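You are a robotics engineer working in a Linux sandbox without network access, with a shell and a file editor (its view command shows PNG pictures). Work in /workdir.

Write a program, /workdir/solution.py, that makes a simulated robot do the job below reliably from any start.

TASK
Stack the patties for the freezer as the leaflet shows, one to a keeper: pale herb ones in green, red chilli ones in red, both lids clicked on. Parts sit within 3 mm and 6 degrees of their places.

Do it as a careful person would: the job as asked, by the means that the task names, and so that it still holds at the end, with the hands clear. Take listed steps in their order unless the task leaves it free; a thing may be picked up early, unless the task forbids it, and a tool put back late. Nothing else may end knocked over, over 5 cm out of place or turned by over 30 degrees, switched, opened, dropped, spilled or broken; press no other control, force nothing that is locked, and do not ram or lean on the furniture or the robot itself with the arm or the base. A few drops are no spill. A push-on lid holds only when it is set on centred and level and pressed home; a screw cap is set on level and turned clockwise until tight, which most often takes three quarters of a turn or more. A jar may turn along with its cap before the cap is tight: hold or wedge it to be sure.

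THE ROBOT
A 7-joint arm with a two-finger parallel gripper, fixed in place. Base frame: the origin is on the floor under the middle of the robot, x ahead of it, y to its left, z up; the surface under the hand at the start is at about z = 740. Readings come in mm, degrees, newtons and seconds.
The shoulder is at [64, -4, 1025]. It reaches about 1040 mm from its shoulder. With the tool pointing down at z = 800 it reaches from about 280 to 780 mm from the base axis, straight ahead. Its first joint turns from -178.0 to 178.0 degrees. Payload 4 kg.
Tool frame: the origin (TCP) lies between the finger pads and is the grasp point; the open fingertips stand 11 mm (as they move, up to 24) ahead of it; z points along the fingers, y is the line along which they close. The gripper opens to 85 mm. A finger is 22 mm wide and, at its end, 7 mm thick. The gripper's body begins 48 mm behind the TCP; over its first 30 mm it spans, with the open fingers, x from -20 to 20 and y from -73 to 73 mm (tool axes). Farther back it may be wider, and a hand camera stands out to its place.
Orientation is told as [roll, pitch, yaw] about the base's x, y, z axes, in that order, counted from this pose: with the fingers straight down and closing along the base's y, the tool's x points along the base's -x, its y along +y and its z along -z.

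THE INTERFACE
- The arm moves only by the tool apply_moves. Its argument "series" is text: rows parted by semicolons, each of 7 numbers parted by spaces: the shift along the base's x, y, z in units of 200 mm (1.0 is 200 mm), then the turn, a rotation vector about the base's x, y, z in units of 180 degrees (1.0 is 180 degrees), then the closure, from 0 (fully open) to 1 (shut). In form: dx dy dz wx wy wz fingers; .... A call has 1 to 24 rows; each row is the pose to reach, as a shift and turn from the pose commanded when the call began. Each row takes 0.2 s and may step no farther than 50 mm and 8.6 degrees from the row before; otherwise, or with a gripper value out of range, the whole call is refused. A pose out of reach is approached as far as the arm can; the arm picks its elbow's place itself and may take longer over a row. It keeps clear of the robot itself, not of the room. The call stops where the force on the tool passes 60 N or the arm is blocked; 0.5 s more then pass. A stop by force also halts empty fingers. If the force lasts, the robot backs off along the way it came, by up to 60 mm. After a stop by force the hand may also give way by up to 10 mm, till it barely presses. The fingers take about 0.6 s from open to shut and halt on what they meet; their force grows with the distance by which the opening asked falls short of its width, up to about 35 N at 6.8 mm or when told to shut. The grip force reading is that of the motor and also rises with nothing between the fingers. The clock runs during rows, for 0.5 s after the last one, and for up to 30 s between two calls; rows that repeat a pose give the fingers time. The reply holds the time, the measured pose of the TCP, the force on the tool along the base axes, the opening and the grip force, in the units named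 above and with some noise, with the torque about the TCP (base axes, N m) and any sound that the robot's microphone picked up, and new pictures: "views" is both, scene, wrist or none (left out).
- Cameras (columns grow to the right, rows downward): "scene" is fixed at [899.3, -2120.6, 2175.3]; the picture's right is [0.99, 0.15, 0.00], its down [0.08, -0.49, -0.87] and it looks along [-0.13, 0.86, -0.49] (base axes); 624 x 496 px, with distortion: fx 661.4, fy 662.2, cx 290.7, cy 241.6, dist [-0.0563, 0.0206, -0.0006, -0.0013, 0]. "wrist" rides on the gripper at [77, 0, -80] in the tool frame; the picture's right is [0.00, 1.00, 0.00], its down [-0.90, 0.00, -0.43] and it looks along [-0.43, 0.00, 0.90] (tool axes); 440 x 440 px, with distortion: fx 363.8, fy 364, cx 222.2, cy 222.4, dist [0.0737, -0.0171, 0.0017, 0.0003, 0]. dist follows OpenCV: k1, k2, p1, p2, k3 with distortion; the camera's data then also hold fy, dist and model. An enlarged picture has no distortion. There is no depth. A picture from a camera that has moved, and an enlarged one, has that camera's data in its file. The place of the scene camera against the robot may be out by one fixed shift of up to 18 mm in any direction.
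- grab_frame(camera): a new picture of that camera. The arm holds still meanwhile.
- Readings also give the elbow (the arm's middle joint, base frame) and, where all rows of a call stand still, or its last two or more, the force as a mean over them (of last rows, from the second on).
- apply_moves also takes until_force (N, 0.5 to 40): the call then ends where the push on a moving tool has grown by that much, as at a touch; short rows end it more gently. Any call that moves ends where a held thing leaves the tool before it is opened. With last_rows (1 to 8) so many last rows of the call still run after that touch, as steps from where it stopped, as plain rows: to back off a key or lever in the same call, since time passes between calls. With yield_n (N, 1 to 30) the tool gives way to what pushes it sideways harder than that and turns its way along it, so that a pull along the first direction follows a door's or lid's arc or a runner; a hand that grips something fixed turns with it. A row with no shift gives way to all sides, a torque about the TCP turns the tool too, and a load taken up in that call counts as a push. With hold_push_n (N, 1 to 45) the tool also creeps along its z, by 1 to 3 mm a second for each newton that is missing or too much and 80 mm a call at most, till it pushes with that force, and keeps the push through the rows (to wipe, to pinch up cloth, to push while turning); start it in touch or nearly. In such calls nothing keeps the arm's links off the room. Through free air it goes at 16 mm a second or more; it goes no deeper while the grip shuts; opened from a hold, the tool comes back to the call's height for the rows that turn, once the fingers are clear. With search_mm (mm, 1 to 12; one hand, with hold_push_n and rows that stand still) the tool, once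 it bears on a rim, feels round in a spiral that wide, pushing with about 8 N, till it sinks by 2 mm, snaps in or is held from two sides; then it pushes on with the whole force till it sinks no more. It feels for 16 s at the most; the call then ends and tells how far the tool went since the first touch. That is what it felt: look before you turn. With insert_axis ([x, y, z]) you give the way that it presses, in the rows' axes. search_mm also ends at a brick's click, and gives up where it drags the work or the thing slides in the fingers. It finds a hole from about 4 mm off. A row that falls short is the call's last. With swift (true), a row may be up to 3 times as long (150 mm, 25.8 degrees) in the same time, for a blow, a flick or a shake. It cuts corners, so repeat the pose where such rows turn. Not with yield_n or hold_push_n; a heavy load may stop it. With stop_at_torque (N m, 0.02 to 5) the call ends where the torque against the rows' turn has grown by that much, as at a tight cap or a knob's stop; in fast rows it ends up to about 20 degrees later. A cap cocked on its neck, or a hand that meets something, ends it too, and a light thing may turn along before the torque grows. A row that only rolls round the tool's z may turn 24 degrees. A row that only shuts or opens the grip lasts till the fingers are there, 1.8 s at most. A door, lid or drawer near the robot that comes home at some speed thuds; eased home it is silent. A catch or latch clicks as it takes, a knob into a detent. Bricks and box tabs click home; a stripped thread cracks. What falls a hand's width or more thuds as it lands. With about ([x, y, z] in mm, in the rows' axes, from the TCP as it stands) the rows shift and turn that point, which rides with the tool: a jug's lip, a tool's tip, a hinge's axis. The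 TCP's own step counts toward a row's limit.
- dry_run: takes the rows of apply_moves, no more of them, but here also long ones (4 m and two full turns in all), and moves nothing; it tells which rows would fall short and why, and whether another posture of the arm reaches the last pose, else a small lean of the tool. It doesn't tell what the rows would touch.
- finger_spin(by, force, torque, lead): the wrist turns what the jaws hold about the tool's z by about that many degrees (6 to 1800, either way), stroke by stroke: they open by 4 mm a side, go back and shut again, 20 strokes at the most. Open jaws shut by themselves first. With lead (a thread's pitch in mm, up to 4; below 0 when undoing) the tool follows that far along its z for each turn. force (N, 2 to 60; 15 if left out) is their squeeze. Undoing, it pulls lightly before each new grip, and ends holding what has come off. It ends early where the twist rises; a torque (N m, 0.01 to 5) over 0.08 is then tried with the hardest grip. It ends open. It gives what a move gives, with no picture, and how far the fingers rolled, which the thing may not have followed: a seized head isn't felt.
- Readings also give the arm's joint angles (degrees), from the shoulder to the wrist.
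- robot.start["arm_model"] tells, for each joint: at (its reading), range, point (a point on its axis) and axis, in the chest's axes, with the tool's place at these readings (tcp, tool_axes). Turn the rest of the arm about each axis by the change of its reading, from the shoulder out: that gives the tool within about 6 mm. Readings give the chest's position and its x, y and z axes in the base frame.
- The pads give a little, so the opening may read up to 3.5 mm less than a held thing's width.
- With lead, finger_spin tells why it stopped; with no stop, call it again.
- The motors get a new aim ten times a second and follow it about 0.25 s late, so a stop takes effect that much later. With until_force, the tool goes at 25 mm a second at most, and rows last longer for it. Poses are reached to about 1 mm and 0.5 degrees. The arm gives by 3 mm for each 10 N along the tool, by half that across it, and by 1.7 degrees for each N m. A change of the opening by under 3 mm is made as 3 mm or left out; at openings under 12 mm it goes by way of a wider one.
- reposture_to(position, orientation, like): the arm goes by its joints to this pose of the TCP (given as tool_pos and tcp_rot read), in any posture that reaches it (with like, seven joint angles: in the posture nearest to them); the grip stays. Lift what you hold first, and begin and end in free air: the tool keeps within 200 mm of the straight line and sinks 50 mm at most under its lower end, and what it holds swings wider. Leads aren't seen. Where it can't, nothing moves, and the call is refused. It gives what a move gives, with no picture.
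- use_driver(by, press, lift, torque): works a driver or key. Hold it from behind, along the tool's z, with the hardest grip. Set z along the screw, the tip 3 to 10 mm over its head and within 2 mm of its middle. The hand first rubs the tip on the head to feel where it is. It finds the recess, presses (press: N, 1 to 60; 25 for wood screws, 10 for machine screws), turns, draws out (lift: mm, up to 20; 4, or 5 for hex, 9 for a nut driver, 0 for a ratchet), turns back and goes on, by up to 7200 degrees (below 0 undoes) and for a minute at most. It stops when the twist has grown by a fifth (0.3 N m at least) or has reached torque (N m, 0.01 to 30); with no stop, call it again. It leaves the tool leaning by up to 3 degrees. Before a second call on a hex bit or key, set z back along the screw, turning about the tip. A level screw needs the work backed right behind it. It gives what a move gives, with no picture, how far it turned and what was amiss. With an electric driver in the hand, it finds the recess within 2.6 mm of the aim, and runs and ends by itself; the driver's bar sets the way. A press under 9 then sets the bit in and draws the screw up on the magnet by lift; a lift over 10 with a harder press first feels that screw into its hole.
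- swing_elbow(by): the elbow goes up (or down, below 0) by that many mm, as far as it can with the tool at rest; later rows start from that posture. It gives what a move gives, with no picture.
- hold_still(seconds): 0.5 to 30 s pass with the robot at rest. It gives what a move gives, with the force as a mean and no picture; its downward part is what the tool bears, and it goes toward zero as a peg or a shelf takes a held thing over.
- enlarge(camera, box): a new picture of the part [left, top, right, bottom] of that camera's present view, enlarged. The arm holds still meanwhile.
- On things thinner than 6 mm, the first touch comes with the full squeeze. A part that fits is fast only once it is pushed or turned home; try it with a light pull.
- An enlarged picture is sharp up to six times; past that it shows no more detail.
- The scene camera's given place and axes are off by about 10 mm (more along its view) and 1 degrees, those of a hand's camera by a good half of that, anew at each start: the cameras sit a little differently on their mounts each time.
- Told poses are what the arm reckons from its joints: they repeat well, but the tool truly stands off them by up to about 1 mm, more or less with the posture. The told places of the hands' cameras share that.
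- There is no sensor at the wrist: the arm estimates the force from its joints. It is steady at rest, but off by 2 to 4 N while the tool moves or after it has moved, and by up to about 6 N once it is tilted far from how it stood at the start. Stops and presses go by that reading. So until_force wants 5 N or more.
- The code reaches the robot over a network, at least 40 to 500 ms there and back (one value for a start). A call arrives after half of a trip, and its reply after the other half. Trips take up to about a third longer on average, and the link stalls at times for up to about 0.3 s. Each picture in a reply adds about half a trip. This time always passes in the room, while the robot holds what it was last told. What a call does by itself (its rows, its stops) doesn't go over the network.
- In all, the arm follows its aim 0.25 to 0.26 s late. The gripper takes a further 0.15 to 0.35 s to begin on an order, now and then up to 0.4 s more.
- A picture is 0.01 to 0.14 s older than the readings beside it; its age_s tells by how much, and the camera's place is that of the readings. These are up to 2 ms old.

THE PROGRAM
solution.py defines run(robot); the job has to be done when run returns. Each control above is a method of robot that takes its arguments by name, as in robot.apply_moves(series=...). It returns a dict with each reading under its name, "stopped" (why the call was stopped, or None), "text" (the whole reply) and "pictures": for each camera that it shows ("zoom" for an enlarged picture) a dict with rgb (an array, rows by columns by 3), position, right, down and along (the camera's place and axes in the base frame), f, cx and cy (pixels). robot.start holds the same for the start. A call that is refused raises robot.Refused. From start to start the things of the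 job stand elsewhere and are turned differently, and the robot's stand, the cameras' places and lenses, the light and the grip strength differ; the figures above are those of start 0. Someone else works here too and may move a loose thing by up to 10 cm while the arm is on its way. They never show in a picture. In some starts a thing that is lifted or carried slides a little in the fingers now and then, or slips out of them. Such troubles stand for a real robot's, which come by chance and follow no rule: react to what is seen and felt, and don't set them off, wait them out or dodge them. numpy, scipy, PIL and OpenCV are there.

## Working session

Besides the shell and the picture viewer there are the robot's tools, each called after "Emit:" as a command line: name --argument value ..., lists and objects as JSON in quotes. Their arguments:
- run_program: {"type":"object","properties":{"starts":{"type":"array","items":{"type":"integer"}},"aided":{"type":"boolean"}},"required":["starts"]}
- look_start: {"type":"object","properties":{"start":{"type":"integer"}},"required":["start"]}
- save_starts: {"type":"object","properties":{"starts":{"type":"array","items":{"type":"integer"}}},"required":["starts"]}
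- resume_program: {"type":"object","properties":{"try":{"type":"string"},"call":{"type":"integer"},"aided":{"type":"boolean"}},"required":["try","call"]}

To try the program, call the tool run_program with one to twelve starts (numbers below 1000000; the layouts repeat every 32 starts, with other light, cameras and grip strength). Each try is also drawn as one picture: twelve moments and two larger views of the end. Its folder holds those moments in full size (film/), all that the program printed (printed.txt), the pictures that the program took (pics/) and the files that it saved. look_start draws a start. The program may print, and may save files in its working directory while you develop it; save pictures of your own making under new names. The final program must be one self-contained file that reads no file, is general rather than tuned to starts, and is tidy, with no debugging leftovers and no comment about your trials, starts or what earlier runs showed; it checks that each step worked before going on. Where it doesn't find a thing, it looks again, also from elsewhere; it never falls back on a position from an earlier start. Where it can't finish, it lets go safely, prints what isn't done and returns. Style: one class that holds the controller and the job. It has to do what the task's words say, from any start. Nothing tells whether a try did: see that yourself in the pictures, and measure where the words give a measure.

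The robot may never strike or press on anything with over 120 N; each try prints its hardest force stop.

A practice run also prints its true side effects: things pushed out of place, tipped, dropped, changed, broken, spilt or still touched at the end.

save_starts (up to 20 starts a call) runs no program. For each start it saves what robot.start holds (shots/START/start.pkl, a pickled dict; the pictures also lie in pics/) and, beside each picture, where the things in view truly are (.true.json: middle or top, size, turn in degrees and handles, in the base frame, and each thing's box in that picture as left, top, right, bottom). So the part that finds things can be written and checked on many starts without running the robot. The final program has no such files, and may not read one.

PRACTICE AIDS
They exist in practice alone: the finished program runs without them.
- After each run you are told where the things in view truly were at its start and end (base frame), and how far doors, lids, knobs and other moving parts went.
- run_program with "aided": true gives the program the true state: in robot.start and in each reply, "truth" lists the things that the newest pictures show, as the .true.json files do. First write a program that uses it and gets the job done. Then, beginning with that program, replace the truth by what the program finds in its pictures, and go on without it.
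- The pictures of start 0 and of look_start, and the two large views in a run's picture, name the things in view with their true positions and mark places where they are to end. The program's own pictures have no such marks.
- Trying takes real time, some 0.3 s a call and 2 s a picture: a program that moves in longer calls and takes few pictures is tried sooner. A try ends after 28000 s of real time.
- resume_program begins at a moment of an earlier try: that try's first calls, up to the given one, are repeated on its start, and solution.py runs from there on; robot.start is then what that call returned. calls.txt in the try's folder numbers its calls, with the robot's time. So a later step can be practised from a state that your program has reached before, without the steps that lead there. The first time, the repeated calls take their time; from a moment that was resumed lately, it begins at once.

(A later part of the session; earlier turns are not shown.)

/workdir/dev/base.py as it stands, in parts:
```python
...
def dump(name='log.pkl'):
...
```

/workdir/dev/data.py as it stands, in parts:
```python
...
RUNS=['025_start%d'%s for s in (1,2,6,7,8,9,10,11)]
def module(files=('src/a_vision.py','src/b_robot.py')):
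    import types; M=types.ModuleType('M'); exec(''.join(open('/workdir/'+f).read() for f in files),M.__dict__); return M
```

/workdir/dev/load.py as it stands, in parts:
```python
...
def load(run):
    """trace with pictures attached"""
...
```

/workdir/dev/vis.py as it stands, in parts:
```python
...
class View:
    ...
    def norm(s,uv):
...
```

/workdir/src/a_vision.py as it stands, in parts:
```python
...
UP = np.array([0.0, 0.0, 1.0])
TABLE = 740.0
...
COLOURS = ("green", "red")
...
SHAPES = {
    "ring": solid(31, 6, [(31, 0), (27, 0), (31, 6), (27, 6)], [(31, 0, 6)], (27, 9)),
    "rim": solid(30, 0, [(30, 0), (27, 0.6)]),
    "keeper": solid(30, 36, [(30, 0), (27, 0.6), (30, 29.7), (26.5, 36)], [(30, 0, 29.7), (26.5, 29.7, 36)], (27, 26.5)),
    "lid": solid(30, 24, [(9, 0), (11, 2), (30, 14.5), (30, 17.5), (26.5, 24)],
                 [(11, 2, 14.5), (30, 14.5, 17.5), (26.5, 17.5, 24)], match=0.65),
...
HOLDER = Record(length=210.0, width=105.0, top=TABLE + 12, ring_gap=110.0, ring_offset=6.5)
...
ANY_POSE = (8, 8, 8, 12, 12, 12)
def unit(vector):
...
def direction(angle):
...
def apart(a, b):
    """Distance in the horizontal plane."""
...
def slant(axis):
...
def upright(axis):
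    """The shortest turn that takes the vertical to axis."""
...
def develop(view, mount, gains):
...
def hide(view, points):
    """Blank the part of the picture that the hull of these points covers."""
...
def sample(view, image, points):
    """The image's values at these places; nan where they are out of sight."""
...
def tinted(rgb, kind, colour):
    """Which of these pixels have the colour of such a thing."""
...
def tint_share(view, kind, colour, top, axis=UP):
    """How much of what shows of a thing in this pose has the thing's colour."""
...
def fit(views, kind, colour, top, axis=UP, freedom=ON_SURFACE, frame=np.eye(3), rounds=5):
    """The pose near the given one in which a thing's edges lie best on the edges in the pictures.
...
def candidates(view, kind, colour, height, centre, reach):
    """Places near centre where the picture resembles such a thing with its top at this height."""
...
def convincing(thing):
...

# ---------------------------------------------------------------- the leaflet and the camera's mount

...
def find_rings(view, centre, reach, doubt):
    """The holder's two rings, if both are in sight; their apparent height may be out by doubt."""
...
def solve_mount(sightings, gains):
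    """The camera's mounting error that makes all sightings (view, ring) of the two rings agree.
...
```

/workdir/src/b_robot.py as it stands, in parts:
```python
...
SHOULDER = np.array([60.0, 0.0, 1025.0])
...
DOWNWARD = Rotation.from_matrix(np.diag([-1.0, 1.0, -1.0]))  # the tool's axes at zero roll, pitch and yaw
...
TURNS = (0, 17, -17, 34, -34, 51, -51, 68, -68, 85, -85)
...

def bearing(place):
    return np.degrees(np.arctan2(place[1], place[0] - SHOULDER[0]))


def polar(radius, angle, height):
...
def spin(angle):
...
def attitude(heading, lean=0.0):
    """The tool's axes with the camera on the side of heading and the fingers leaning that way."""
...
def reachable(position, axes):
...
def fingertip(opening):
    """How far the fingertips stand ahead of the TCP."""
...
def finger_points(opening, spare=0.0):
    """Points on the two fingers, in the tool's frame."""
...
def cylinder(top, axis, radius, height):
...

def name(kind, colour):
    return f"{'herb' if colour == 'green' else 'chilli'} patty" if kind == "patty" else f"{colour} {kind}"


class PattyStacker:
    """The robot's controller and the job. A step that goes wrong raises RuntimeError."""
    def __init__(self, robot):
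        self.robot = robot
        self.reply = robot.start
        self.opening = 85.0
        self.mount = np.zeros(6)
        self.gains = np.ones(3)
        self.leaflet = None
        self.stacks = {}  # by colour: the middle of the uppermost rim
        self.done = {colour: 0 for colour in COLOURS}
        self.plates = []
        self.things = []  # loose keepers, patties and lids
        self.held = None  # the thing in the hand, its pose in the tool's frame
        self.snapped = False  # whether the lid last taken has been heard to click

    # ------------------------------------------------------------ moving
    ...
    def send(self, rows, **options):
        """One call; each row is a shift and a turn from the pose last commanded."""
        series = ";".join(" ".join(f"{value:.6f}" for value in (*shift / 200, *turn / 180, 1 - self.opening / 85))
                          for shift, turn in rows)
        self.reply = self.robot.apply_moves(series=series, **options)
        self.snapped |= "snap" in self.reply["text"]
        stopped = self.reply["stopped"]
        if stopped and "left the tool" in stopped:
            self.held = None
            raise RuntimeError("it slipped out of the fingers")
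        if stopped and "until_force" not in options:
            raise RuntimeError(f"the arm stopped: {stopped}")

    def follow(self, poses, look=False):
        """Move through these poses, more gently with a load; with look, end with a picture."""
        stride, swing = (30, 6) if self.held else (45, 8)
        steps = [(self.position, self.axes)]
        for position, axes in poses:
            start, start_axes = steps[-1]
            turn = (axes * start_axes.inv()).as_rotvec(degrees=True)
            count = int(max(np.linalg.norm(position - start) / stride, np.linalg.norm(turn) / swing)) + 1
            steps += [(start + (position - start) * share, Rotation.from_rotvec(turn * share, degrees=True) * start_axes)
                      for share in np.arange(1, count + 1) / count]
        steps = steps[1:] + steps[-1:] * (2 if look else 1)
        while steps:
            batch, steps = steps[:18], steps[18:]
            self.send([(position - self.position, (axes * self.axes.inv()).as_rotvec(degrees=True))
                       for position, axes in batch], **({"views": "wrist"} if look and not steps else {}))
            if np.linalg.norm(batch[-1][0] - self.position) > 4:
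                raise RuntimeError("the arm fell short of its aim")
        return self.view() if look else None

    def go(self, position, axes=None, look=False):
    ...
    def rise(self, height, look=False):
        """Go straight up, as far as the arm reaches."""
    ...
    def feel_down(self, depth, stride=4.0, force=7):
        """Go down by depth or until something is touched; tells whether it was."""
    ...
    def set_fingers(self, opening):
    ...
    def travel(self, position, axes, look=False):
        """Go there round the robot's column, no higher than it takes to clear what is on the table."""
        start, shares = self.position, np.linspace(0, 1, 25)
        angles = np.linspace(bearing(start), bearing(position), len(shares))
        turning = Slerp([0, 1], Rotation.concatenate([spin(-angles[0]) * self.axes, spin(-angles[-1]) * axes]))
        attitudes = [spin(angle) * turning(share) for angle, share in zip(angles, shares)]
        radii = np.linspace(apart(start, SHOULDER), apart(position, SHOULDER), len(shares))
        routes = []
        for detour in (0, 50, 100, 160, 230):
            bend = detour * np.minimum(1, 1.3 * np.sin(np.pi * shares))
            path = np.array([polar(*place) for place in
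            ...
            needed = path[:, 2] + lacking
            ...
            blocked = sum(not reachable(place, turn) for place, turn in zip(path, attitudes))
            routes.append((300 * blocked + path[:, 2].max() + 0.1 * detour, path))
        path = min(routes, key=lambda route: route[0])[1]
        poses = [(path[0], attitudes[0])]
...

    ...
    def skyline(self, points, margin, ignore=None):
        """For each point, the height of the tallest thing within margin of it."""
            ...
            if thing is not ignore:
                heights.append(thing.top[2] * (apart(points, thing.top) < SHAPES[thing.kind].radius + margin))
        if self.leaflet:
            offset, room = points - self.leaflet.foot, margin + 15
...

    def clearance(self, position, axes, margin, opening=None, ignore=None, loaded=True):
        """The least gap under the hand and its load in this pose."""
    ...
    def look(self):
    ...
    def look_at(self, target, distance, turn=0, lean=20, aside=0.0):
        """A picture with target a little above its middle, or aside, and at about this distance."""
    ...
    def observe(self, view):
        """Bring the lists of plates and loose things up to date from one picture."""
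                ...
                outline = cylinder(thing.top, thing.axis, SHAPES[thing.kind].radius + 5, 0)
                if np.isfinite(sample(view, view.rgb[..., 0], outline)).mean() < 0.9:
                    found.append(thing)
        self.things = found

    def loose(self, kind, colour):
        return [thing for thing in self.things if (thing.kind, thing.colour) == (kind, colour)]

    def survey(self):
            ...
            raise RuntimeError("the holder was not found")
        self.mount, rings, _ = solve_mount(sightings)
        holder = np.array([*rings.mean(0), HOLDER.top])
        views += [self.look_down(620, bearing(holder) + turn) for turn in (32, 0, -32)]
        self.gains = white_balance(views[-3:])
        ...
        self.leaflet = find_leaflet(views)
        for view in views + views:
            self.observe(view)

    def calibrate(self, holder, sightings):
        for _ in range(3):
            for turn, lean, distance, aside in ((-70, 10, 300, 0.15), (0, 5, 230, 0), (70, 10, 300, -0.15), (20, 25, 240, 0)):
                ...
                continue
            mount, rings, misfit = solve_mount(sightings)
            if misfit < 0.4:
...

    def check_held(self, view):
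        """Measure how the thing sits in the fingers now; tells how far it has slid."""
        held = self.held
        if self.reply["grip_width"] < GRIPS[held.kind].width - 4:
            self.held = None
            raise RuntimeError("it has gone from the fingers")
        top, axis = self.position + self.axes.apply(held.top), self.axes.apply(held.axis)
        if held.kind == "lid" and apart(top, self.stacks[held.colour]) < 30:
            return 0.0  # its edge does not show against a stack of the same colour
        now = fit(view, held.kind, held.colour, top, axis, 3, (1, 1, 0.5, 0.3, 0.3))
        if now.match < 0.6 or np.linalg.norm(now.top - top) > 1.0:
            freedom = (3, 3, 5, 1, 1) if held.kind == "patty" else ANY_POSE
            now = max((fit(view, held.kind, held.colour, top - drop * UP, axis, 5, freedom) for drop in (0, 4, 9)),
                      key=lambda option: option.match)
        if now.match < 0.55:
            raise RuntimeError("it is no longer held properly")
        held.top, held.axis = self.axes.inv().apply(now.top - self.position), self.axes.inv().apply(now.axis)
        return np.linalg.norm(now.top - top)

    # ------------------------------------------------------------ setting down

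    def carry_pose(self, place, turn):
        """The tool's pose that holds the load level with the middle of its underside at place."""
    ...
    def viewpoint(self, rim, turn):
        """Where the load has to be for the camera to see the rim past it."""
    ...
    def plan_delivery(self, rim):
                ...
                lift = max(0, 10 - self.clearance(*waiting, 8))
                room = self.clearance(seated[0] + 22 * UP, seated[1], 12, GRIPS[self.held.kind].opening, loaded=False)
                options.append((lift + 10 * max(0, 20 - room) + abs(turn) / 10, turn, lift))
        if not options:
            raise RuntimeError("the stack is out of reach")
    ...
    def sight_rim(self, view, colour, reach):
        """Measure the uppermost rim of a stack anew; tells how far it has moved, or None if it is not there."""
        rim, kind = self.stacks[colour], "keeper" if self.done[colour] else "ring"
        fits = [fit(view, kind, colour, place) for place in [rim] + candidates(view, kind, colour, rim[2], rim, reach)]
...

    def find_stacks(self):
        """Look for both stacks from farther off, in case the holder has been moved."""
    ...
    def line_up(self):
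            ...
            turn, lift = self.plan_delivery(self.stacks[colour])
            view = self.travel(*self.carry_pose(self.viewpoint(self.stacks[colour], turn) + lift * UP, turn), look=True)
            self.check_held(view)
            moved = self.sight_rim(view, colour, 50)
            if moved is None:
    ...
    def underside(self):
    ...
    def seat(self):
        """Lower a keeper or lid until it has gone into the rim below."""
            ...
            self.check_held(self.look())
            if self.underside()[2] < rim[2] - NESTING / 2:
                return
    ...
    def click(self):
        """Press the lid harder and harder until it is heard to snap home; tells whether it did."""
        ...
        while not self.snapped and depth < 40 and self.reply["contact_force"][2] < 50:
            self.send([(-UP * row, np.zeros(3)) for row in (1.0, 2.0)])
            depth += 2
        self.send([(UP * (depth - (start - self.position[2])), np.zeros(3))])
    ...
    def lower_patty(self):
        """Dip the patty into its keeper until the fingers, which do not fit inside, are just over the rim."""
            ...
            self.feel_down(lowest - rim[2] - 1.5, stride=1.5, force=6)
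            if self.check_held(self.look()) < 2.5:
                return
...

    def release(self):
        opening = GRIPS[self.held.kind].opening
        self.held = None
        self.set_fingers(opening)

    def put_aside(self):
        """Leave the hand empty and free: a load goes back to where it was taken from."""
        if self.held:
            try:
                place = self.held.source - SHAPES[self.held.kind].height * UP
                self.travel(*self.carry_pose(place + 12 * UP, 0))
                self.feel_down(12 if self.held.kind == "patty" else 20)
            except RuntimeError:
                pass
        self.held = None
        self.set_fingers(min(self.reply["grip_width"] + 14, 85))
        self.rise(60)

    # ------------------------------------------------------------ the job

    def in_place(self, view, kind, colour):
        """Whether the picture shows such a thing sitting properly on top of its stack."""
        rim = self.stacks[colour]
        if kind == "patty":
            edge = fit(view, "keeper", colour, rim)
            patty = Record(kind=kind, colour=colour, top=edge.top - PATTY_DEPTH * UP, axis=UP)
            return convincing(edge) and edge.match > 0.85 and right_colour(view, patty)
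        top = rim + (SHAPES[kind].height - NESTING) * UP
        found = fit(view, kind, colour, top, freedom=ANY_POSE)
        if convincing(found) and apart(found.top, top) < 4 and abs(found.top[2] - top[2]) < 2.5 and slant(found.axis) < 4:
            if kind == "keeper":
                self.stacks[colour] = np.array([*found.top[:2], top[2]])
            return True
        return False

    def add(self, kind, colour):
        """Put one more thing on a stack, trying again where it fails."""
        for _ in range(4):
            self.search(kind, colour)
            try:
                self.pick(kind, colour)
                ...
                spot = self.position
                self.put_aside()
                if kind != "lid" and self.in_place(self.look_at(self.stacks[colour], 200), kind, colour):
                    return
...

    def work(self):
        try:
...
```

```bash
cd /workdir/dev && cat > t14.py <<'E'
from data import *
M=module(); globals().update({k:v for k,v in M.__dict__.items() if not k.startswith('__')})
for run in RUNS:
    log=load(run); out=[]
    for i,(k,kw,r) in enumerate(log):
        if kw.get('until_force')==6 and 'held' in log[i+1][2] and log[i+1][2]['held']['kind']!='patty':
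            n=log[i+1][2]; h=n['held']; A=Rotation.from_euler('xyz',n['tcp_rot'],degrees=True)*DOWNWARD; H=SHAPES[h['kind']].height
            u=np.array(n['tool_pos'])+A.apply(h['top']-h['axis']*H); rim=h['stacks'][h['colour']]
            t=[t for t in n['truth'] if t['name']==name(h['kind'],h['colour'])]; t=min(t,key=lambda t:np.linalg.norm(u+UP*H/2-t['centre'])) if t else None
            out.append('%s%.1f/%s'%(h['kind'][0],u[2]-rim[2],'%d'%(t['centre'][2]-H/2-rim[2]) if t else '?')+('' if r['stopped'] else '!')+('(%.0fN)'%r['contact_force'][2] if h['kind']=='lid' else ''))
    print(run[4:],' '.join(out))
log=load('025_start11')
i0=[i for i,(k,kw,r) in enumerate(log) if 'snap' in r['text']][0]
print([(r['tool_pos'][2],r['contact_force'][2]) for k,kw,r in log[i0-8:i0+3]])
E
python3 t14.py
```

```text
start1 k-5.7/-6 k-6.0/-6 k-5.4/-6 k-5.6/-6 k1.6/-2 k4.9/-2 k4.0/-2
start2 k-5.2/-6 k-4.9/-6 k-4.0/-6 k-5.2/-6 k-3.2/-6 k-3.4/-5
start6 k-5.0/-6 k-4.6/-6 k-4.9/-6 k-4.8/-6 k-5.3/-6 k-5.2/-6 l-1.9/-4(-0N) l-1.9/-4(1N) l-2.3/-5(2N) l-2.4/-5(1N) l-2.6/-5(1N) l-3.9/-5(2N) l-3.8/-5(1N)
start7 k-4.4/-6 k-4.5/-6 k-4.6/-6 k-4.9/-6 k-4.8/-6 k-4.8/-6 l-2.5/-5(1N)
start8 k-6.4/-6 k-5.6/-6 k-6.0/-6 k-6.0/-6 k-5.8/-6 k-6.6/-6 k-5.6/-6 k-6.3/-6 l-4.8/-5(-1N) l-4.7/-5(-0N)
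start9 k-3.9/-6 k-4.5/-6 k-4.4/-6 k-4.8/-6 k-4.7/-6 k-4.9/-6 l-4.0/-5(1N) l-3.9/-5(1N)
start10 k-4.6/-6 k-4.6/-6 k-4.8/-6 k-4.7/-6 k-4.6/-6 k-4.6/-6 l-2.1/-4(-1N) l-2.3/-5(-0N) l-2.3/-5(-0N) l-2.4/-4(-1N) l-2.0/-4(0N) l-3.1/-5(1N) l-2.6/-4(0N) l-2.3/-5(-1N) l-2.7/-5(-1N) l-2.3/-4(-0N) l-2.4/-5(-1N) l-2.7/-4(-1N) l-2.3/-5(-0N) l-2.4/-4(-1N) l-2.6/-4(0N) l-2.7/-5(-1N) l-2.3/-5(-0N) l-2.2/-4(-1N) l-2.3/-5(-1N) l-2.3/-5(-1N) l-2.4/-5(-1N) l-3.1/-5(-1N)
start11 k-5.2/-6 k-5.3/-6 k-5.0/-5 k-5.4/-6 k-5.3/-6 k-6.1/-6 l-4.0/-5(2N) l-4.0/-5(1N)
[(879.2, 1.7), (879.1, 4.1), (879.0, 6.7), (878.9, 9.4), (878.8, 12.5), (878.7, 15.4), (878.7, 16.6), (878.5, 20.6), (877.6, 21.4), (877.7, 1.4), (877.7, 0.7)]
```

```bash
cd /workdir && python3 - <<'E'
s=open('src/a_vision.py').read()
s=s.replace('''# ---------------------------------------------------------------- the leaflet and''','''def tint_mask(view, kind, colour):
    """An image that is near 1 where the picture has the colour of such a thing."""
    return cv2.GaussianBlur(np.float32(tinted(view.rgb, kind, colour)), (0, 0), 1.5)


def patches(view, kind, colour):
    """Places on the table where a patch of about the size of such a thing has its colour."""
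    grid = view.origin * [1, 1, 0] + np.moveaxis(np.mgrid[-400:400:4, -400:400:4, :1], 0, -1)[:, :, 0] + (TABLE + 15) * UP
    plan = np.nan_to_num(sample(view, tint_mask(view, kind, colour), grid))
    near, wide = cv2.blur(plan, (9, 9)), cv2.blur(plan, (35, 35))
    merit = cv2.GaussianBlur(plan, (0, 0), 5)
    return list(grid[(merit == maximum_filter(merit, 15)) & (near > 0.45) & (wide < 0.4)])


def poses_near(views, kind, colour, spot, skyline):
    """Well-fitting poses, however tilted, of such a thing within some 11 cm of spot; the best come first."""
    shape, chance = SHAPES[kind], np.random.default_rng(0)
    masks = [tint_mask(view, kind, colour) for view in views]

    def covered(points):
        shares = np.array([sample(view, mask, points) for view, mask in zip(views, masks)])
        return np.where(np.isfinite(shares).sum(0) > 1, np.nan_to_num(shares, nan=1).min(0), 0)

    middles = np.mgrid[-110:111:4, -110:111:4, 8:150:4].reshape(3, -1).T + [spot[0], spot[1], TABLE]
    middles = middles[covered(middles) > 0.6]
    middles = chance.permutation(middles[middles[:, 2] > skyline(middles) + 3])[:1200]
    if not len(middles):
        return []
    axes = np.array([UP * np.cos(np.radians(tilt)) + direction(angle) * np.sin(np.radians(tilt))
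                     for tilt in range(0, 181, 18)
                     for angle in np.linspace(0, 360, 1 + int(17 * np.sin(np.radians(tilt))), endpoint=False)])
    hull = np.concatenate([0.9 * (radius * direction(np.arange(0, 360, 30)) + (shape.height / 2 - depth) * UP)
                           for radius, *depths in shape.blocks for depth in depths])
    merit = np.array([covered(middles[:, None] + upright(axis).apply(hull)).mean(1) for axis in axes])
    fits = []
    for index in np.argsort(-merit.max(1))[:70]:
        top = middles[merit[index].argmax()] + axes[index] * shape.height / 2
        fits.append(fit(views, kind, colour, top, axes[index], ANY_POSE, rounds=3))
    fits = [fit(views, kind, colour, thing.top, thing.axis, ANY_POSE)
            for thing in sorted(fits, key=lambda thing: -thing.score)[:10]]
    return sorted((thing for thing in fits if convincing(thing)), key=lambda thing: -thing.score)


# ---------------------------------------------------------------- the leaflet and''')
open('src/a_vision.py','w').write(s)

s=open('src/b_robot.py').read()
def swap(start,end,new):
    global s
    a=s.index(start); b=s.index(end,a); s=s[:a]+new+s[b:]
swap("TURNS =","def bearing",'''TURNS = (0, 17, -17, 34, -34, 51, -51, 68, -68, 85, -85)  # of the hand about the vertical, from facing outward
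LEANS = (-30, 68)  # the least and the most that the hand leans when it turns a thing over
OVERTURNED = 45  # a thing that slants more is stood up before it is used

# opening: to go round the thing; width: between the pads; depth: how far down they hold it.
GRIPS = {
    "keeper": Record(opening=74.0, width=60.0, depth=20.0, squeeze=55.0),
    "patty": Record(opening=63.0, width=50.0, depth=10.5, squeeze=49.4),
    "lid": Record(opening=42.0, width=21.0, depth=13.0, squeeze=0.0),
}
NESTING = 6.0  # how deep a keeper's foot or a lid's plug goes into the rim below
PATTY_DEPTH = 8.0  # how far a patty's top lies under its keeper's rim
STEPS = ("keeper", "patty") * 3 + ("lid",)


''')
s=s.replace('''def name(kind, colour):''','''def middle(thing):
    return thing.top - thing.axis * SHAPES[thing.kind].height / 2


def grip_for(thing):
    """A lid is taken by its knob, but by its edge, like a keeper, when it lies overturned."""
    return GRIPS["keeper" if thing.kind == "lid" and slant(thing.axis) > OVERTURNED else thing.kind]


def grasp_pose(thing, turn, lean):
    """The tool's pose for taking a thing with the hand turned and leaning so."""
    grip, axes = grip_for(thing), attitude(bearing(thing.top) + turn, lean)
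    if slant(thing.axis) > OVERTURNED:
        _, start, end = max(SHAPES[thing.kind].blocks)
        return thing.top - thing.axis * (start + end) / 2 - axes.apply([0, 0, fingertip(grip.width) - 9]), axes
    slope = axes.inv().apply(thing.axis)[0]
    depth = grip.depth - (0 if thing.kind == "patty" else (11 - 7 * abs(slope)) * abs(slope))
    return thing.top - thing.axis * depth - axes.apply([-7 * slope, 0, fingertip(grip.width)]), axes


def best_lean(axis):
    """The hand's lean that brings an axis, given in the tool's frame, nearest to upright; also the slant left."""
    return min((slant(attitude(0, lean).apply(axis)), lean) for lean in range(LEANS[0], LEANS[1] + 1, 2))[::-1]


def name(kind, colour):''')
s=s.replace('''        self.things = []  # loose keepers, patties and lids
''','''        self.things = []  # loose keepers, patties and lids
        self.spots = []  # places that are known to be on the table
        self.mishap = None  # where the hand was when something last went wrong
''')
swap("        self.snapped |=","    def follow",'''        self.snapped |= "snap" in self.reply["text"]
        stopped = self.reply["stopped"]
        if stopped and "left the tool" in stopped:
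            if self.held:
                self.held = None
                raise RuntimeError("it slipped out of the fingers")
        elif stopped and "until_force" not in options:
            raise RuntimeError(f"the arm stopped: {stopped}")

''')
swap("        turning = Slerp","        radii =",'''        ends = Rotation.concatenate([spin(-angles[0]) * self.axes, spin(-angles[-1]) * axes])
        turns = [np.degrees(np.arctan2(side[0], -side[1])) for side in ends.apply([0, 1, 0])]
        leaning = Slerp([0, 1], Rotation.concatenate([spin(-turn) * end for turn, end in zip(turns, ends)]))
        attitudes = [spin(angle) * leaning(share) for angle, share in zip(angles + np.interp(shares, [0, 1], turns), shares)]
''')
s=s.replace('''            routes.append((300 * blocked + path[:, 2].max() + 0.1 * detour, path))
''','''            over = self.held and any(apart(path, rim).min() < 55 for colour, rim in self.stacks.items() if colour != self.held.colour)
            routes.append((300 * blocked + 60 * bool(over) + path[:, 2].max() + 0.1 * detour, path))
''')
s=s.replace('''                heights.append(thing.top[2] * (apart(points, thing.top) < SHAPES[thing.kind].radius + margin))
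''','''                shape, tilt = SHAPES[thing.kind], np.hypot(*thing.axis[:2])
                highest = middle(thing)[2] + shape.height / 2 * abs(thing.axis[2]) + shape.radius * tilt
                heights.append(highest * (apart(points, middle(thing)) < shape.radius + 5 * tilt + margin))
''')
s=s.replace('''                if np.isfinite(sample(view, view.rgb[..., 0], outline)).mean() < 0.9:
                    found.append(thing)
''','''                if np.isfinite(sample(view, view.rgb[..., 0], outline)).mean() < 0.9 or self.still_there(view, thing):
                    found.append(thing)
''')
s=s.replace('''    def loose(self, kind, colour):''','''    def still_there(self, view, thing, reach=4):
        """Measure a listed thing anew, which may have shifted by reach; tells whether it is there."""
        now = fit([view], thing.kind, thing.colour, thing.top, thing.axis, (reach, reach, 0, 0, 0, 0))
        if not convincing(now) or tint_share(view, thing.kind, thing.colour, now.top, now.axis) < 0.6:
            return False
        thing.top = now.top
        return True

    def loose(self, kind, colour):''')
s=s.replace('''        self.mount, rings, _ = solve_mount(sightings)
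        holder = np.array([*rings.mean(0), HOLDER.top])
''','''        self.mount, rings, _ = solve_mount(sightings, self.gains)
        holder = rings.mean(0)
''')
s=s.replace('''        for view in views + views:
            self.observe(view)
''','''        for view in views + views:
            self.observe(view)
        places = [thing.top * [1, 1, 0] + TABLE * UP for thing in self.things]
        self.spots = [(one + other) / 2 for index, one in enumerate(places) for other in places[index:]]
''')
swap("            mount, rings, misfit = solve_mount","    def check_held",'''            mount, rings, misfit = solve_mount(sightings, self.gains)
            if misfit < 2.5:
                self.mount, self.stacks = mount, dict(zip(COLOURS, rings))
                return
            holder, sightings = np.mean([ring.top for _, ring in sightings[-2:]], 0), []
        raise RuntimeError("the pictures of the holder do not agree")

    def examine(self, spot, kind, colour):
        """Look at a spot from three sides for such a thing lying in any pose, and list it."""
        spot = np.array([*spot[:2], self.skyline(spot, 20) + 10])
        views = [self.look_at(spot, 270, turn, lean) for turn, lean in ((-70, 0), (0, 40), (70, 0))]
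        for thing in poses_near(views, kind, colour, spot, lambda points: self.skyline(points, -6)):
            if middle(thing)[2] > self.skyline(middle(thing), -15):
                if kind == "patty" and thing.axis[2] < 0:
                    thing.top, thing.axis = 2 * middle(thing) - thing.top, -thing.axis
                self.things.append(thing)
                return

    def search(self, kind, colour):
        """Look round until all such things that are still to be stacked are listed, or at least one."""
        def complete():
            return len(self.loose(kind, colour)) >= STEPS[self.done[colour]:].count(kind)

        places = [polar(radius, bearing(self.stacks[colour]) + turn, TABLE)
                  for radius in (560, 740, 390, 840) for turn in (0, 25, -25, 50, -50)]
        if self.mishap is not None:
            places.insert(0, np.array([*self.mishap[:2], TABLE]))
        examined = []
        for place in places:
            if complete():
                break
            view = self.look_at(place, 400)
            self.observe(view)
            for thing in self.things:
                hide(view, cylinder(thing.top, thing.axis, SHAPES[thing.kind].radius + 2, SHAPES[thing.kind].height))
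            spots = [spot for spot in patches(view, kind, colour) if apart(spot, self.stacks[colour]) < 650]
            if self.mishap is not None:
                spots = sorted(spots + [self.mishap], key=lambda spot: apart(spot, self.mishap))
            for spot in spots:
                if not complete() and all(apart(spot, other) > 60 for other in examined):
                    examined.append(spot)
                    self.examine(spot, kind, colour)
        self.mishap = None
        if not self.loose(kind, colour):
            raise RuntimeError(f"no {name(kind, colour)} was found")

    # ------------------------------------------------------------ picking up

    def plan_grasp(self, thing):
        """The turn and lean of the hand that leave most room and suit where the thing is to go."""
        rim, overturned, options = self.stacks[thing.colour], slant(thing.axis) > OVERTURNED, []
        for turn in range(-150, 151, 10) if slant(thing.axis) > 8 else TURNS:
            if abs(thing.axis @ direction(bearing(thing.top) + turn + 90)) > 0.14:
                continue
            for lean in range(LEANS[0], 61, 6) if slant(thing.axis) > 8 else range(0, 43, 6):
                position, axes = grasp_pose(thing, turn, lean)
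                righted, left = best_lean(axes.inv().apply(thing.axis))
                if overturned:
                    cost = 3 * left + abs(lean) / 3 + abs(righted) / 3
                elif -3 < righted < 43 and (apart(rim, SHOULDER) < 600 or reachable(rim + 85 * UP, attitude(bearing(rim), righted))):
                    cost = righted
                else:
                    continue
                if reachable(position, axes) and reachable(position + 70 * UP, axes):
                    room = sum(self.clearance(position, axes, margin, grip_for(thing).opening, thing) > 0.8
                               for margin in (0, 2, 4, 7, 11))
                    if room:
                        options.append((cost + (90, 50, 25, 8, 0)[room - 1] + abs(turn) / 12, turn, lean))
        if not options:
            raise RuntimeError("the fingers cannot get at it")
        return min(options)[1:]

    def hover(self, thing, height):
        """Bring the open fingers to this height over where they will take the thing; gives the grasp and a picture."""
        grasp, self.opening = self.plan_grasp(thing), grip_for(thing).opening
        position, axes = grasp_pose(thing, *grasp)
        return grasp, self.travel(position + height * UP, axes, look=True)

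    def approach(self, kind, colour):
        """Bring the open fingers round such a thing; it may be moved meanwhile, so keep looking."""
        place = self.stacks[colour]
        for _ in range(6):
            self.search(kind, colour)
            place = min(self.loose(kind, colour), key=lambda thing: apart(thing.top, place) - 10 * slant(thing.axis)).top
            self.opening, self.mishap = 85.0, place
            overview = self.look_at(place, 240)
            self.observe(overview)
            thing = min(self.loose(kind, colour), key=lambda thing: apart(thing.top, place), default=None)
            if thing is None or apart(thing.top, place) > 60:
                continue
            grasp, view = self.hover(thing, 50)
            free = fit([view, overview], kind, colour, thing.top, thing.axis, ANY_POSE)
            if not convincing(free):
                continue
            if abs(middle(free) - middle(thing))[2] > 3.5 or (kind != "patty" and slant(free.axis) > 5):
                thing.top, thing.axis = free.top, free.axis
                grasp, view = self.hover(thing, 50)
            if not self.still_there(view, thing):
                continue
            position, axes = grasp_pose(thing, *grasp)
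            height = 45 if slant(thing.axis) > 8 else grip_for(thing).depth + 8
            if self.still_there(self.go(position + height * UP, axes, look=True), thing):
                position, axes = grasp_pose(thing, *grasp)
                self.go(np.array([*position[:2], self.position[2]]), axes)
                if not self.feel_down(self.position[2] - position[2]):
                    self.mishap = None
                    return thing
            self.rise(50)
        raise RuntimeError("it could not be approached")

    def grip_softly(self):
        """Close on a patty just enough to hold it: any further, and the jaws squeeze with a force that dents."""
        squeeze = GRIPS["patty"].squeeze
        for attempt in range(30):
            self.set_fingers(squeeze)
            force = self.reply["finger_force"]
            self.reply = self.robot.hold_still(seconds=0.5)
            force = (force + self.reply["finger_force"]) / 2
            if max(0.75 - 0.05 * attempt, 0.5) < force < 8:
                return
            if force < 0.3 and attempt > 7:
                squeeze -= 0.25
            self.set_fingers(GRIPS["patty"].opening)
        raise RuntimeError("the fingers get no hold on it")

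    def pick(self, kind, colour):
        """Take such a thing and lift it; tells whether it was lying overturned."""
        thing = self.approach(kind, colour)
        grip, self.snapped = grip_for(thing), False
        if kind == "patty":
            self.grip_softly()
        else:
            self.set_fingers(grip.squeeze)
            if abs(self.reply["grip_width"] - grip.width) > 2.5:
                raise RuntimeError("the fingers closed to the wrong width")
        freedom = (5, 5, 0, 0, 0, 0) if slant(thing.axis) < 1 else (4, 4, 2, 8, 8, 8)
        gripped = fit([self.look()], kind, colour, thing.top, thing.axis, freedom)
        if gripped.match < 0.55:
            raise RuntimeError("it is not between the fingers")
        self.things = [other for other in self.things if other is not thing]
        top, axis = self.axes.inv().apply([gripped.top - self.position, gripped.axis])
        self.held = Record(kind=kind, colour=colour, grip=grip, top=top, axis=unit(axis * [1, 0, 1]))
        self.check_held(self.rise(25, look=True))
        return slant(thing.axis) > OVERTURNED

''')
swap("    def check_held","    # ------------------------------------------------------------ setting down",'''    def check_held(self, view):
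        """Measure how the thing sits in the fingers now; tells whether it has slid."""
        held = self.held
        if self.reply["grip_width"] < held.grip.width - 4:
            self.held = None
            raise RuntimeError("it has gone from the fingers")
        top, axis = self.position + self.axes.apply(held.top), self.axes.apply(held.axis)
        still, slid = (fit([view], held.kind, held.colour, top, axis, freedom, self.axes.as_matrix())
                       for freedom in ((0.8, 0.5, 1.2, 0, 1, 0), (8, 0.5, 8, 0, 4 if held.kind == "patty" else 14, 0)))
        if max(still.match, slid.match) < 0.55 or tint_share(view, held.kind, held.colour, slid.top, slid.axis) < 0.6:
            raise RuntimeError("it is no longer held properly")
        if slid.score < 1.15 * still.score:
            return False
        held.top, held.axis = self.axes.inv().apply([slid.top - self.position, slid.axis])
        return True

''')
s=s.replace('''                options.append((lift + 10 * max(0, 20 - room) + abs(turn) / 10, turn, lift))
''','''                over = any(0 < apart(other, rim) and apart(other, self.viewpoint(rim, turn)) < 75 for other in self.stacks.values())
                options.append((lift + 10 * max(0, 20 - room) + 15 * over + abs(turn) / 10, turn, lift))
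''').replace("12, GRIPS[self.held.kind].opening, loaded=False)","12, self.held.grip.opening, loaded=False)")
swap('''        rim, kind = self.stacks[colour], "keeper" if''',"    def find_stacks",'''        rim, kind = self.stacks[colour], "rim" if self.done[colour] else "ring"
        for place in [rim] + candidates(view, kind, colour, rim[2], rim, reach):
            found = fit([view], kind, colour, place)
            if found.seen > 0.5 and found.match > 0.75 and tint_share(view, kind, colour, found.top) > 0.6:
                self.stacks[colour] = np.array([*found.top[:2], rim[2]])
                return apart(found.top, rim)
        return None

''')
s=s.replace('''            view = self.travel(*self.carry_pose(self.viewpoint(self.stacks[colour], turn) + lift * UP, turn), look=True)
            self.check_held(view)
''','''            view = self.travel(*self.carry_pose(self.viewpoint(self.stacks[colour], turn) + lift * UP, turn), look=True)
            self.check_held(view)
''')
s=s.replace("if self.underside()[2] < rim[2] - NESTING / 2:","if self.underside()[2] < rim[2] - 2:")
s=s.replace('''for row in (1.0, 2.0)])
            depth += 2''','''for row in (1.5, 3.0)])
            depth += 3''')
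s=s.replace("if self.check_held(self.look()) < 2.5:","if not self.check_held(self.look()):")
swap("    def release(self)","    def work(self)",'''    def release(self):
        opening, self.held = self.held.grip.opening, None
        self.set_fingers(opening)

    def stand_on_table(self):
        """Set the load down on a free spot of the table, as nearly upright as the hand can turn it."""
        held, shape = self.held, SHAPES[self.held.kind]
        lean, options = best_lean(held.axis)[0], []
        hull = np.concatenate([cylinder(held.top - start * held.axis, held.axis, radius, end - start)
                               for radius, start, end in shape.blocks])
        for spot in self.spots:
            room = sum(self.skyline(spot, margin) == TABLE for margin in (45, 60, 80))
            for turn in TURNS[::2] if room else ():
                axes = attitude(bearing(spot) + turn, lean)
                position = spot - axes.apply(middle(held)) * [1, 1, 0] - axes.apply(hull)[:, 2].min() * UP
                if (reachable(position, axes) and reachable(position + 80 * UP, axes)
                        and self.clearance(position, axes, 20, held.grip.opening, loaded=False) > 1):
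                    options.append((apart(spot, self.position) - 150 * room + abs(turn), len(options), position, axes))
        if not options:
            raise RuntimeError("there is no free spot on the table")
        position, axes = min(options)[2:]
        self.travel(position + 25 * UP, axes)
        self.go(position + 6 * UP, axes)
        self.feel_down(5.5 if held.kind == "patty" else 12, stride=1.5, force=6)
        self.mishap = self.position
        self.release()
        self.rise(70)

    def clear_hand(self):
        """Leave the hand empty and free."""
        self.mishap = self.position
        if self.held:
            try:
                self.stand_on_table()
                return
            except (RuntimeError, self.robot.Refused):
                if self.held:
                    self.feel_down(min(self.clearance(self.position, self.axes, 0) - 1, 90))
        self.held = None
        self.set_fingers(min(self.reply["grip_width"] + 14, 85))
        self.rise(60)

    def centre_patty(self, colour):
        """Close the fingers just over the rim from three sides, so that a patty caught on it drops in."""
        rim = self.stacks[colour]
        lean = next((lean for lean in range(0, 43, 6) if reachable(rim + 60 * UP, attitude(bearing(rim), lean))), 42)
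        for turn in (0, 60, -60):
            axes = attitude(bearing(rim) + turn, lean)
            tips = axes.apply(np.concatenate(finger_points(53)))
            position = rim - axes.apply([0, 0, fingertip(53)]) * [1, 1, 0] + (2 - tips[:, 2].min()) * UP
            if reachable(position, axes) and self.clearance(position, axes, 3, 85) > 1:
                self.opening = 85.0
                self.travel(position + 35 * UP, axes)
                if not self.feel_down(35, force=5):
                    self.set_fingers(54)
                    self.set_fingers(85)
                self.rise(35)

    # ------------------------------------------------------------ the job

    def in_place(self, view, kind, colour):
        """Whether the picture shows such a thing sitting properly on top of its stack."""
        rim = self.stacks[colour]
        if kind == "patty":
            edge = fit([view], "rim", colour, rim)
            patty = fit([view], kind, colour, edge.top - PATTY_DEPTH * UP)
            return (convincing(edge) and apart(patty.top, edge.top) < 4 and tint_share(view, "rim", colour, edge.top) > 0.85
                    and tint_share(view, kind, colour, patty.top) > 0.7)
        top = rim + (SHAPES[kind].height - NESTING) * UP
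        found = fit([view], kind, colour, top, UP, (4, 4, 6, 8, 8, 0))
        if not (convincing(found) and np.linalg.norm(found.top - top) < 4 and slant(found.axis) < 4):
            return False
        if kind == "keeper":
            self.stacks[colour] = np.array([*found.top[:2], top[2]])
        return kind == "keeper" or self.snapped

    def arrived(self, kind, colour):
        """After trouble, look at the stack from above: the thing may have ended up in its place."""
        view = self.look_at(self.stacks[colour], 200)
        if self.in_place(view, kind, colour):
            return True
        if kind == "patty" and tint_share(view, kind, colour, self.stacks[colour] + 15 * UP) > 0.4:
            self.centre_patty(colour)
            return self.in_place(self.look_at(self.stacks[colour], 200), kind, colour)
        return False

    def add(self, kind, colour):
        """Put one more thing on a stack, trying again where it fails."""
        for _ in range(10):
            self.search(kind, colour)
            try:
                if self.pick(kind, colour):
                    self.stand_on_table()
                    continue
                if kind == "patty":
                    self.lower_patty()
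                else:
                    self.seat()
                if kind == "lid" and not self.click():
                    raise RuntimeError("it did not click")
                self.release()
                if self.in_place(self.rise(65, look=True), kind, colour):
                    return
                raise RuntimeError("it does not sit properly")
            except (RuntimeError, self.robot.Refused) as trouble:
                print(f"{name(kind, colour)}: {trouble}")
                self.clear_hand()
                if self.arrived(kind, colour):
                    return
        raise RuntimeError(f"gave up on the {name(kind, colour)}")

''')
s=s.replace('''            self.put_aside()
        self.rise(80)''','''            self.clear_hand()
        self.rise(80)''')
open('src/b_robot.py','w').write(s)
E
cd dev && cat > t15.py <<'E'
# on-table detection, rims, in_place, in-hand on the recorded runs
from data import *
import time,warnings; warnings.simplefilter('ignore')
from multiprocessing import Pool
M=module(); globals().update({k:v for k,v in M.__dict__.items() if not k.startswith('__')})
def job(run):
    log=load(run); h=next(r['held'] for _,_,r in log if 'held' in r); S=[]; out=[]
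    for _,i,r,notes,mk in views(M,[run]):
        if i<=18:
            v=mk(); develop(v,np.zeros(6),h['gains']); S+=[(v,g) for g in find_rings(v,(h['stacks']['green']+h['stacks']['red'])/2,150,14)]
    mount,rings,_=solve_mount(S,h['gains'])
    P=PattyStacker(Record(start=log[0][2])); P.mount=mount; P.gains=h['gains']; P.stacks=dict(zip(COLOURS,rings))
    m=re.search(r'leaflet (\[.*?\]) (\S+)',[l for l in open('/workdir/runs/%s/notes.txt'%run) if ' survey ' in l][0]); P.leaflet=Record(foot=np.array(eval(m[1])),facing=float(m[2]))
    fresh=None; last=None
    for _,i,r,notes,mk0 in views(M,[run]):
        def mk(mk0=mk0): v=mk0(); develop(v,mount,h['gains']); return v
        T=r.get('truth') or []; P.reply=r
        if 4<i<11 or any(n.startswith('plan_grasp') for n in notes):
            v=mk(); P.things=[]; t0=time.time(); P.observe(v); dt=time.time()-t0
            for f in P.things:
                d=[(apart(f.top,t['centre']),t) for t in T if t['name']==name(f.kind,f.colour)]; d=min(d,key=lambda x:x[0]) if d else (999,None)
                out.append(('det',run,i,f.kind,f.colour,d[0],f.match,f.top.round(),dt))
            for t in T:
                for kind in GRIPS:
                    for col in COLOURS:
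                        if t['name']==name(kind,col) and t['centre'][2]<766 and np.isfinite(sample(v,v.rgb[...,0],cylinder(np.array(t['centre'])+UP*t['size'][2]/2,UP,36,t['size'][2]))).all() and not any(apart(f.top,t['centre'])<10 and f.kind==kind for f in P.things):
                            f=fit([v],kind,col,np.array(t['centre'])+UP*t['size'][2]/2); out.append(('miss',run,i,kind,col,round(f.distance),round(f.match,2),round(tint_share(v,kind,col,f.top),2),t['centre']))
        for n in notes:
            m=re.match(r'sight \(<>,<(\w+) (\w+) (\[.*?\]).*?,(25)\) -> \d',n)
            if m: fresh=np.array(eval(m[3]))
            m=re.match(r'sight_rim \(<>,(\w+),(\d+)',n)
            if m:
                v=mk(); c=m[1]; old=P.stacks[c]; d=P.sight_rim(v,c,int(m[2])); f=fit([v],'rim' if P.done[c] else 'ring',c,old)
                out.append(('rim',run,i,m[2],d,f.match,f.seen,tint_share(v,f.kind,c,f.top)))
            m=re.match(r'in_place \(<>,(\w+),(\w+)',n)
            if m:
                k,c=m[1],m[2]; P.snapped=True; rim=P.stacks[c]; z=rim[2]+{'patty':-17.5,'keeper':12,'lid':6}[k]
                tr=any(t['name']==name(k,c) and apart(t['centre'],rim)<6 and abs(t['centre'][2]-z)<3 for t in T); v=mk(); res=P.in_place(v,k,c)
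                if k=='patty': e=fit([v],'rim',c,rim); p=fit([v],k,c,e.top-8*UP); info=(e.match,apart(e.top,p.top),tint_share(v,'rim',c,e.top),tint_share(v,k,c,p.top))
                else: top=rim+(SHAPES[k].height-6)*UP; f=fit([v],k,c,top,UP,(4,4,6,8,8,0)); info=(f.match,np.linalg.norm(f.top-top),slant(f.axis),f.seen)
                out.append(('place',run,i,k,tr,res,np.round(info,2))); P.stacks[c]=rim
                if n.split()[-1]=='True':
                    P.done[c]+=1
                    if k=='keeper': P.stacks[c]=rim+30*UP
        hh=r.get('held')
        if hh and fresh is not None:
            v=last(); g=fit([v],hh['kind'],hh['colour'],fresh,UP,(5,5,0,0,0,0)); fresh=None; ref=v.A.inv().apply([g.top-v.P,g.axis])
        if hh:
            v=mk(); top=v.P+v.A.apply(ref[0]); ax=v.A.apply(ref[1]); k=hh['kind']; row=[]
            for d in ([0,0,0],[2.5,0,1.5],[-2,0,-3]):
                a,b=(fit([v],k,hh['colour'],top+v.A.apply(d),ax,fr,v.A.as_matrix()) for fr in ((0.8,0.5,1.2,0,1,0),(8,0.5,8,0,4 if k=='patty' else 14,0)))
                row+=[b.score/a.score,v.A.inv().apply(b.top-top)[0]]
            out.append(('held',run,i,k,int(apart(top,P.stacks[hh['colour']])<30),row,max(a.match,b.match),tint_share(v,k,hh['colour'],top,ax)))
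        last=mk
    return out
if __name__=='__main__':
    res=sum(Pool(2).map(job,RUNS),[]); pickle.dump(res,open('/tmp/t15.pkl','wb'))
E
cat > t15r.py <<'E'
import pickle,numpy as np
res=pickle.load(open('/tmp/t15.pkl','rb')); q=lambda a,p=(0,5,50,95,100):np.percentile(a,p).round(2).tolist()
for k in ('keeper','patty','lid'):
    d=[x for x in res if x[0]=='det' and x[3]==k and x[5]<10]; print(k,len(d),'err',q([x[5] for x in d]),'match',q([x[6] for x in d]),'t',q([x[8] for x in d],(50,100)))
fp=[x for x in res if x[0]=='det' and x[5]>=10]; print('FP',len(fp)); [print('  ',x[1][4:],*x[2:5],round(x[5]),round(x[6],2),x[7]) for x in fp[:10]]
ms=[x for x in res if x[0]=='miss']; print('MISS',len(ms)); [print('  ',x[1][4:],*x[2:]) for x in ms[:10]]
for reach in ('50','130'):
    d=[x for x in res if x[0]=='rim' and x[3]==reach]; print('rim',reach,len(d),'none',sum(x[4] is None for x in d),'moved',q([x[4] for x in d if x[4] is not None]),'match',q([x[5] for x in d]),'seen',q([x[6] for x in d],(0,5)),'tint',q([x[7] for x in d],(0,5)))
for k in ('keeper','patty','lid'):
    d=[x for x in res if x[0]=='place' and x[3]==k]; print('place',k,len(d),'true:',np.percentile([x[6] for x in d if x[4]],(0,100),axis=0).tolist()); [print('  ',x[1][4:],*x[2:]) for x in d if x[4]!=x[5]][:0]
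    for w in (0,1):
        d=[x for x in res if x[0]=='held' and x[3]==k and x[4]==w]; r=np.array([x[5] for x in d])
        print('  held',w,len(d),'ratio still',q(r[:,0],(50,95,100)),'slid',q(r[:,2],(0,5,50)),q(r[:,4],(0,5,50)),'|x|',q(abs(r[:,[3,5]]),(50,95,100)),'match',q([x[6] for x in d],(0,5)),'tint',q([x[7] for x in d],(0,5)))
E
time OMP_NUM_THREADS=1 python3 t15.py && python3 t15r.py | cut -c1-200
```

```text
keeper 177 err [0.05, 0.32, 1.04, 1.98, 2.28] match [0.75, 0.81, 0.99, 1.0, 1.0] t [0.51, 0.95]
patty 171 err [0.1, 0.36, 1.13, 2.61, 3.3] match [0.99, 1.0, 1.0, 1.0, 1.0] t [0.75, 0.95]
lid 85 err [0.39, 0.56, 1.15, 2.05, 2.83] match [0.79, 0.82, 0.9, 0.97, 1.0] t [0.47, 0.95]
FP 29
   start1 8 lid green 410 0.87 [144. 544. 764.]
   start2 7 lid green 283 0.8 [131. 345. 764.]
   start2 31 lid red 300 0.74 [540.  19. 764.]
   start2 47 lid green 248 0.72 [212. 409. 764.]
   start6 8 lid green 196 0.8 [284. 354. 764.]
   start6 8 lid green 104 0.85 [370. 320. 764.]
   start6 31 lid red 108 0.76 [611. 107. 764.]
   start7 5 keeper green 125 0.77 [527. 252. 788.]
   start7 6 lid green 151 0.8 [348. 185. 764.]
   start7 8 lid green 156 0.86 [407. 268. 764.]
MISS 7
   start2 7 keeper green 458 0.71 1.0 [128.0, 348.0, 758.0]
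   start7 6 keeper green 470 0.64 1.0 [348.0, 191.0, 758.0]
   start8 10 keeper red 451 0.74 1.0 [664.0, -111.0, 758.0]
   start9 10 keeper red 474 0.73 1.0 [570.0, 119.0, 758.0]
   start10 5 keeper green 468 0.73 1.0 [385.0, -12.0, 758.0]
   start10 5 keeper green 491 0.72 1.0 [328.0, 78.0, 758.0]
   start11 8 keeper green 470 0.75 1.0 [233.0, 513.0, 758.0]
rim 50 183 none 3 moved [0.02, 0.11, 0.53, 1.54, 2.58] match [0.71, 0.83, 0.97, 0.99, 1.0] seen [0.53, 0.67] tint [0.88, 0.96]
rim 130 84 none 28 moved [0.02, 0.08, 0.34, 1.2, 1.77] match [0.69, 0.72, 0.78, 0.99, 1.0] seen [1.0, 1.0] tint [0.62, 0.62]
place keeper 53 true: [[0.78, 0.38, 0.08, 1.0], [0.99, 2.3, 3.26, 1.0]]
  held 0 122 ratio still [1.0, 1.02, 1.03] slid [1.03, 1.9, 2.31] [1.65, 1.83, 2.3] |x| [0.31, 0.82, 1.47] match [0.83, 0.92] tint [0.9, 0.96]
  held 1 105 ratio still [0.99, 1.03, 1.33] slid [1.0, 1.58, 2.06] [1.35, 1.58, 2.11] |x| [0.25, 0.85, 1.92] match [0.82, 0.85] tint [0.96, 0.96]
place patty 49 true: [[0.8, 0.34, 1.0, 0.58], [1.0, 3.61, 1.0, 1.0]]
   start6 224 patty True False [0.94 1.21 1.   0.58]
  held 0 99 ratio still [1.03, 1.09, 1.12] slid [0.96, 1.08, 1.37] [1.24, 2.26, 3.16] |x| [0.6, 1.39, 1.81] match [0.79, 0.86] tint [0.08, 0.46]
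  held 1 102 ratio still [1.04, 1.25, 1.62] slid [0.99, 1.1, 1.4] [1.09, 1.23, 2.86] |x| [0.63, 2.67, 3.8] match [0.68, 0.74] tint [0.04, 0.43]
place lid 10 true: [[0.84, 0.45, 0.13, 1.0], [0.92, 1.47, 0.64, 1.0]]
  held 0 76 ratio still [1.02, 1.06, 1.1] slid [1.0, 1.01, 2.62] [1.76, 2.05, 2.39] |x| [0.52, 1.52, 1.77] match [0.85, 0.86] tint [0.82, 0.89]
  held 1 72 ratio still [1.03, 1.1, 1.11] slid [0.95, 1.02, 1.87] [1.55, 1.7, 2.2] |x| [0.83, 1.64, 1.94] match [0.66, 0.71] tint [0.74, 0.9]
real	2m11.862s
user	4m13.380s
sys	0m4.234s
```

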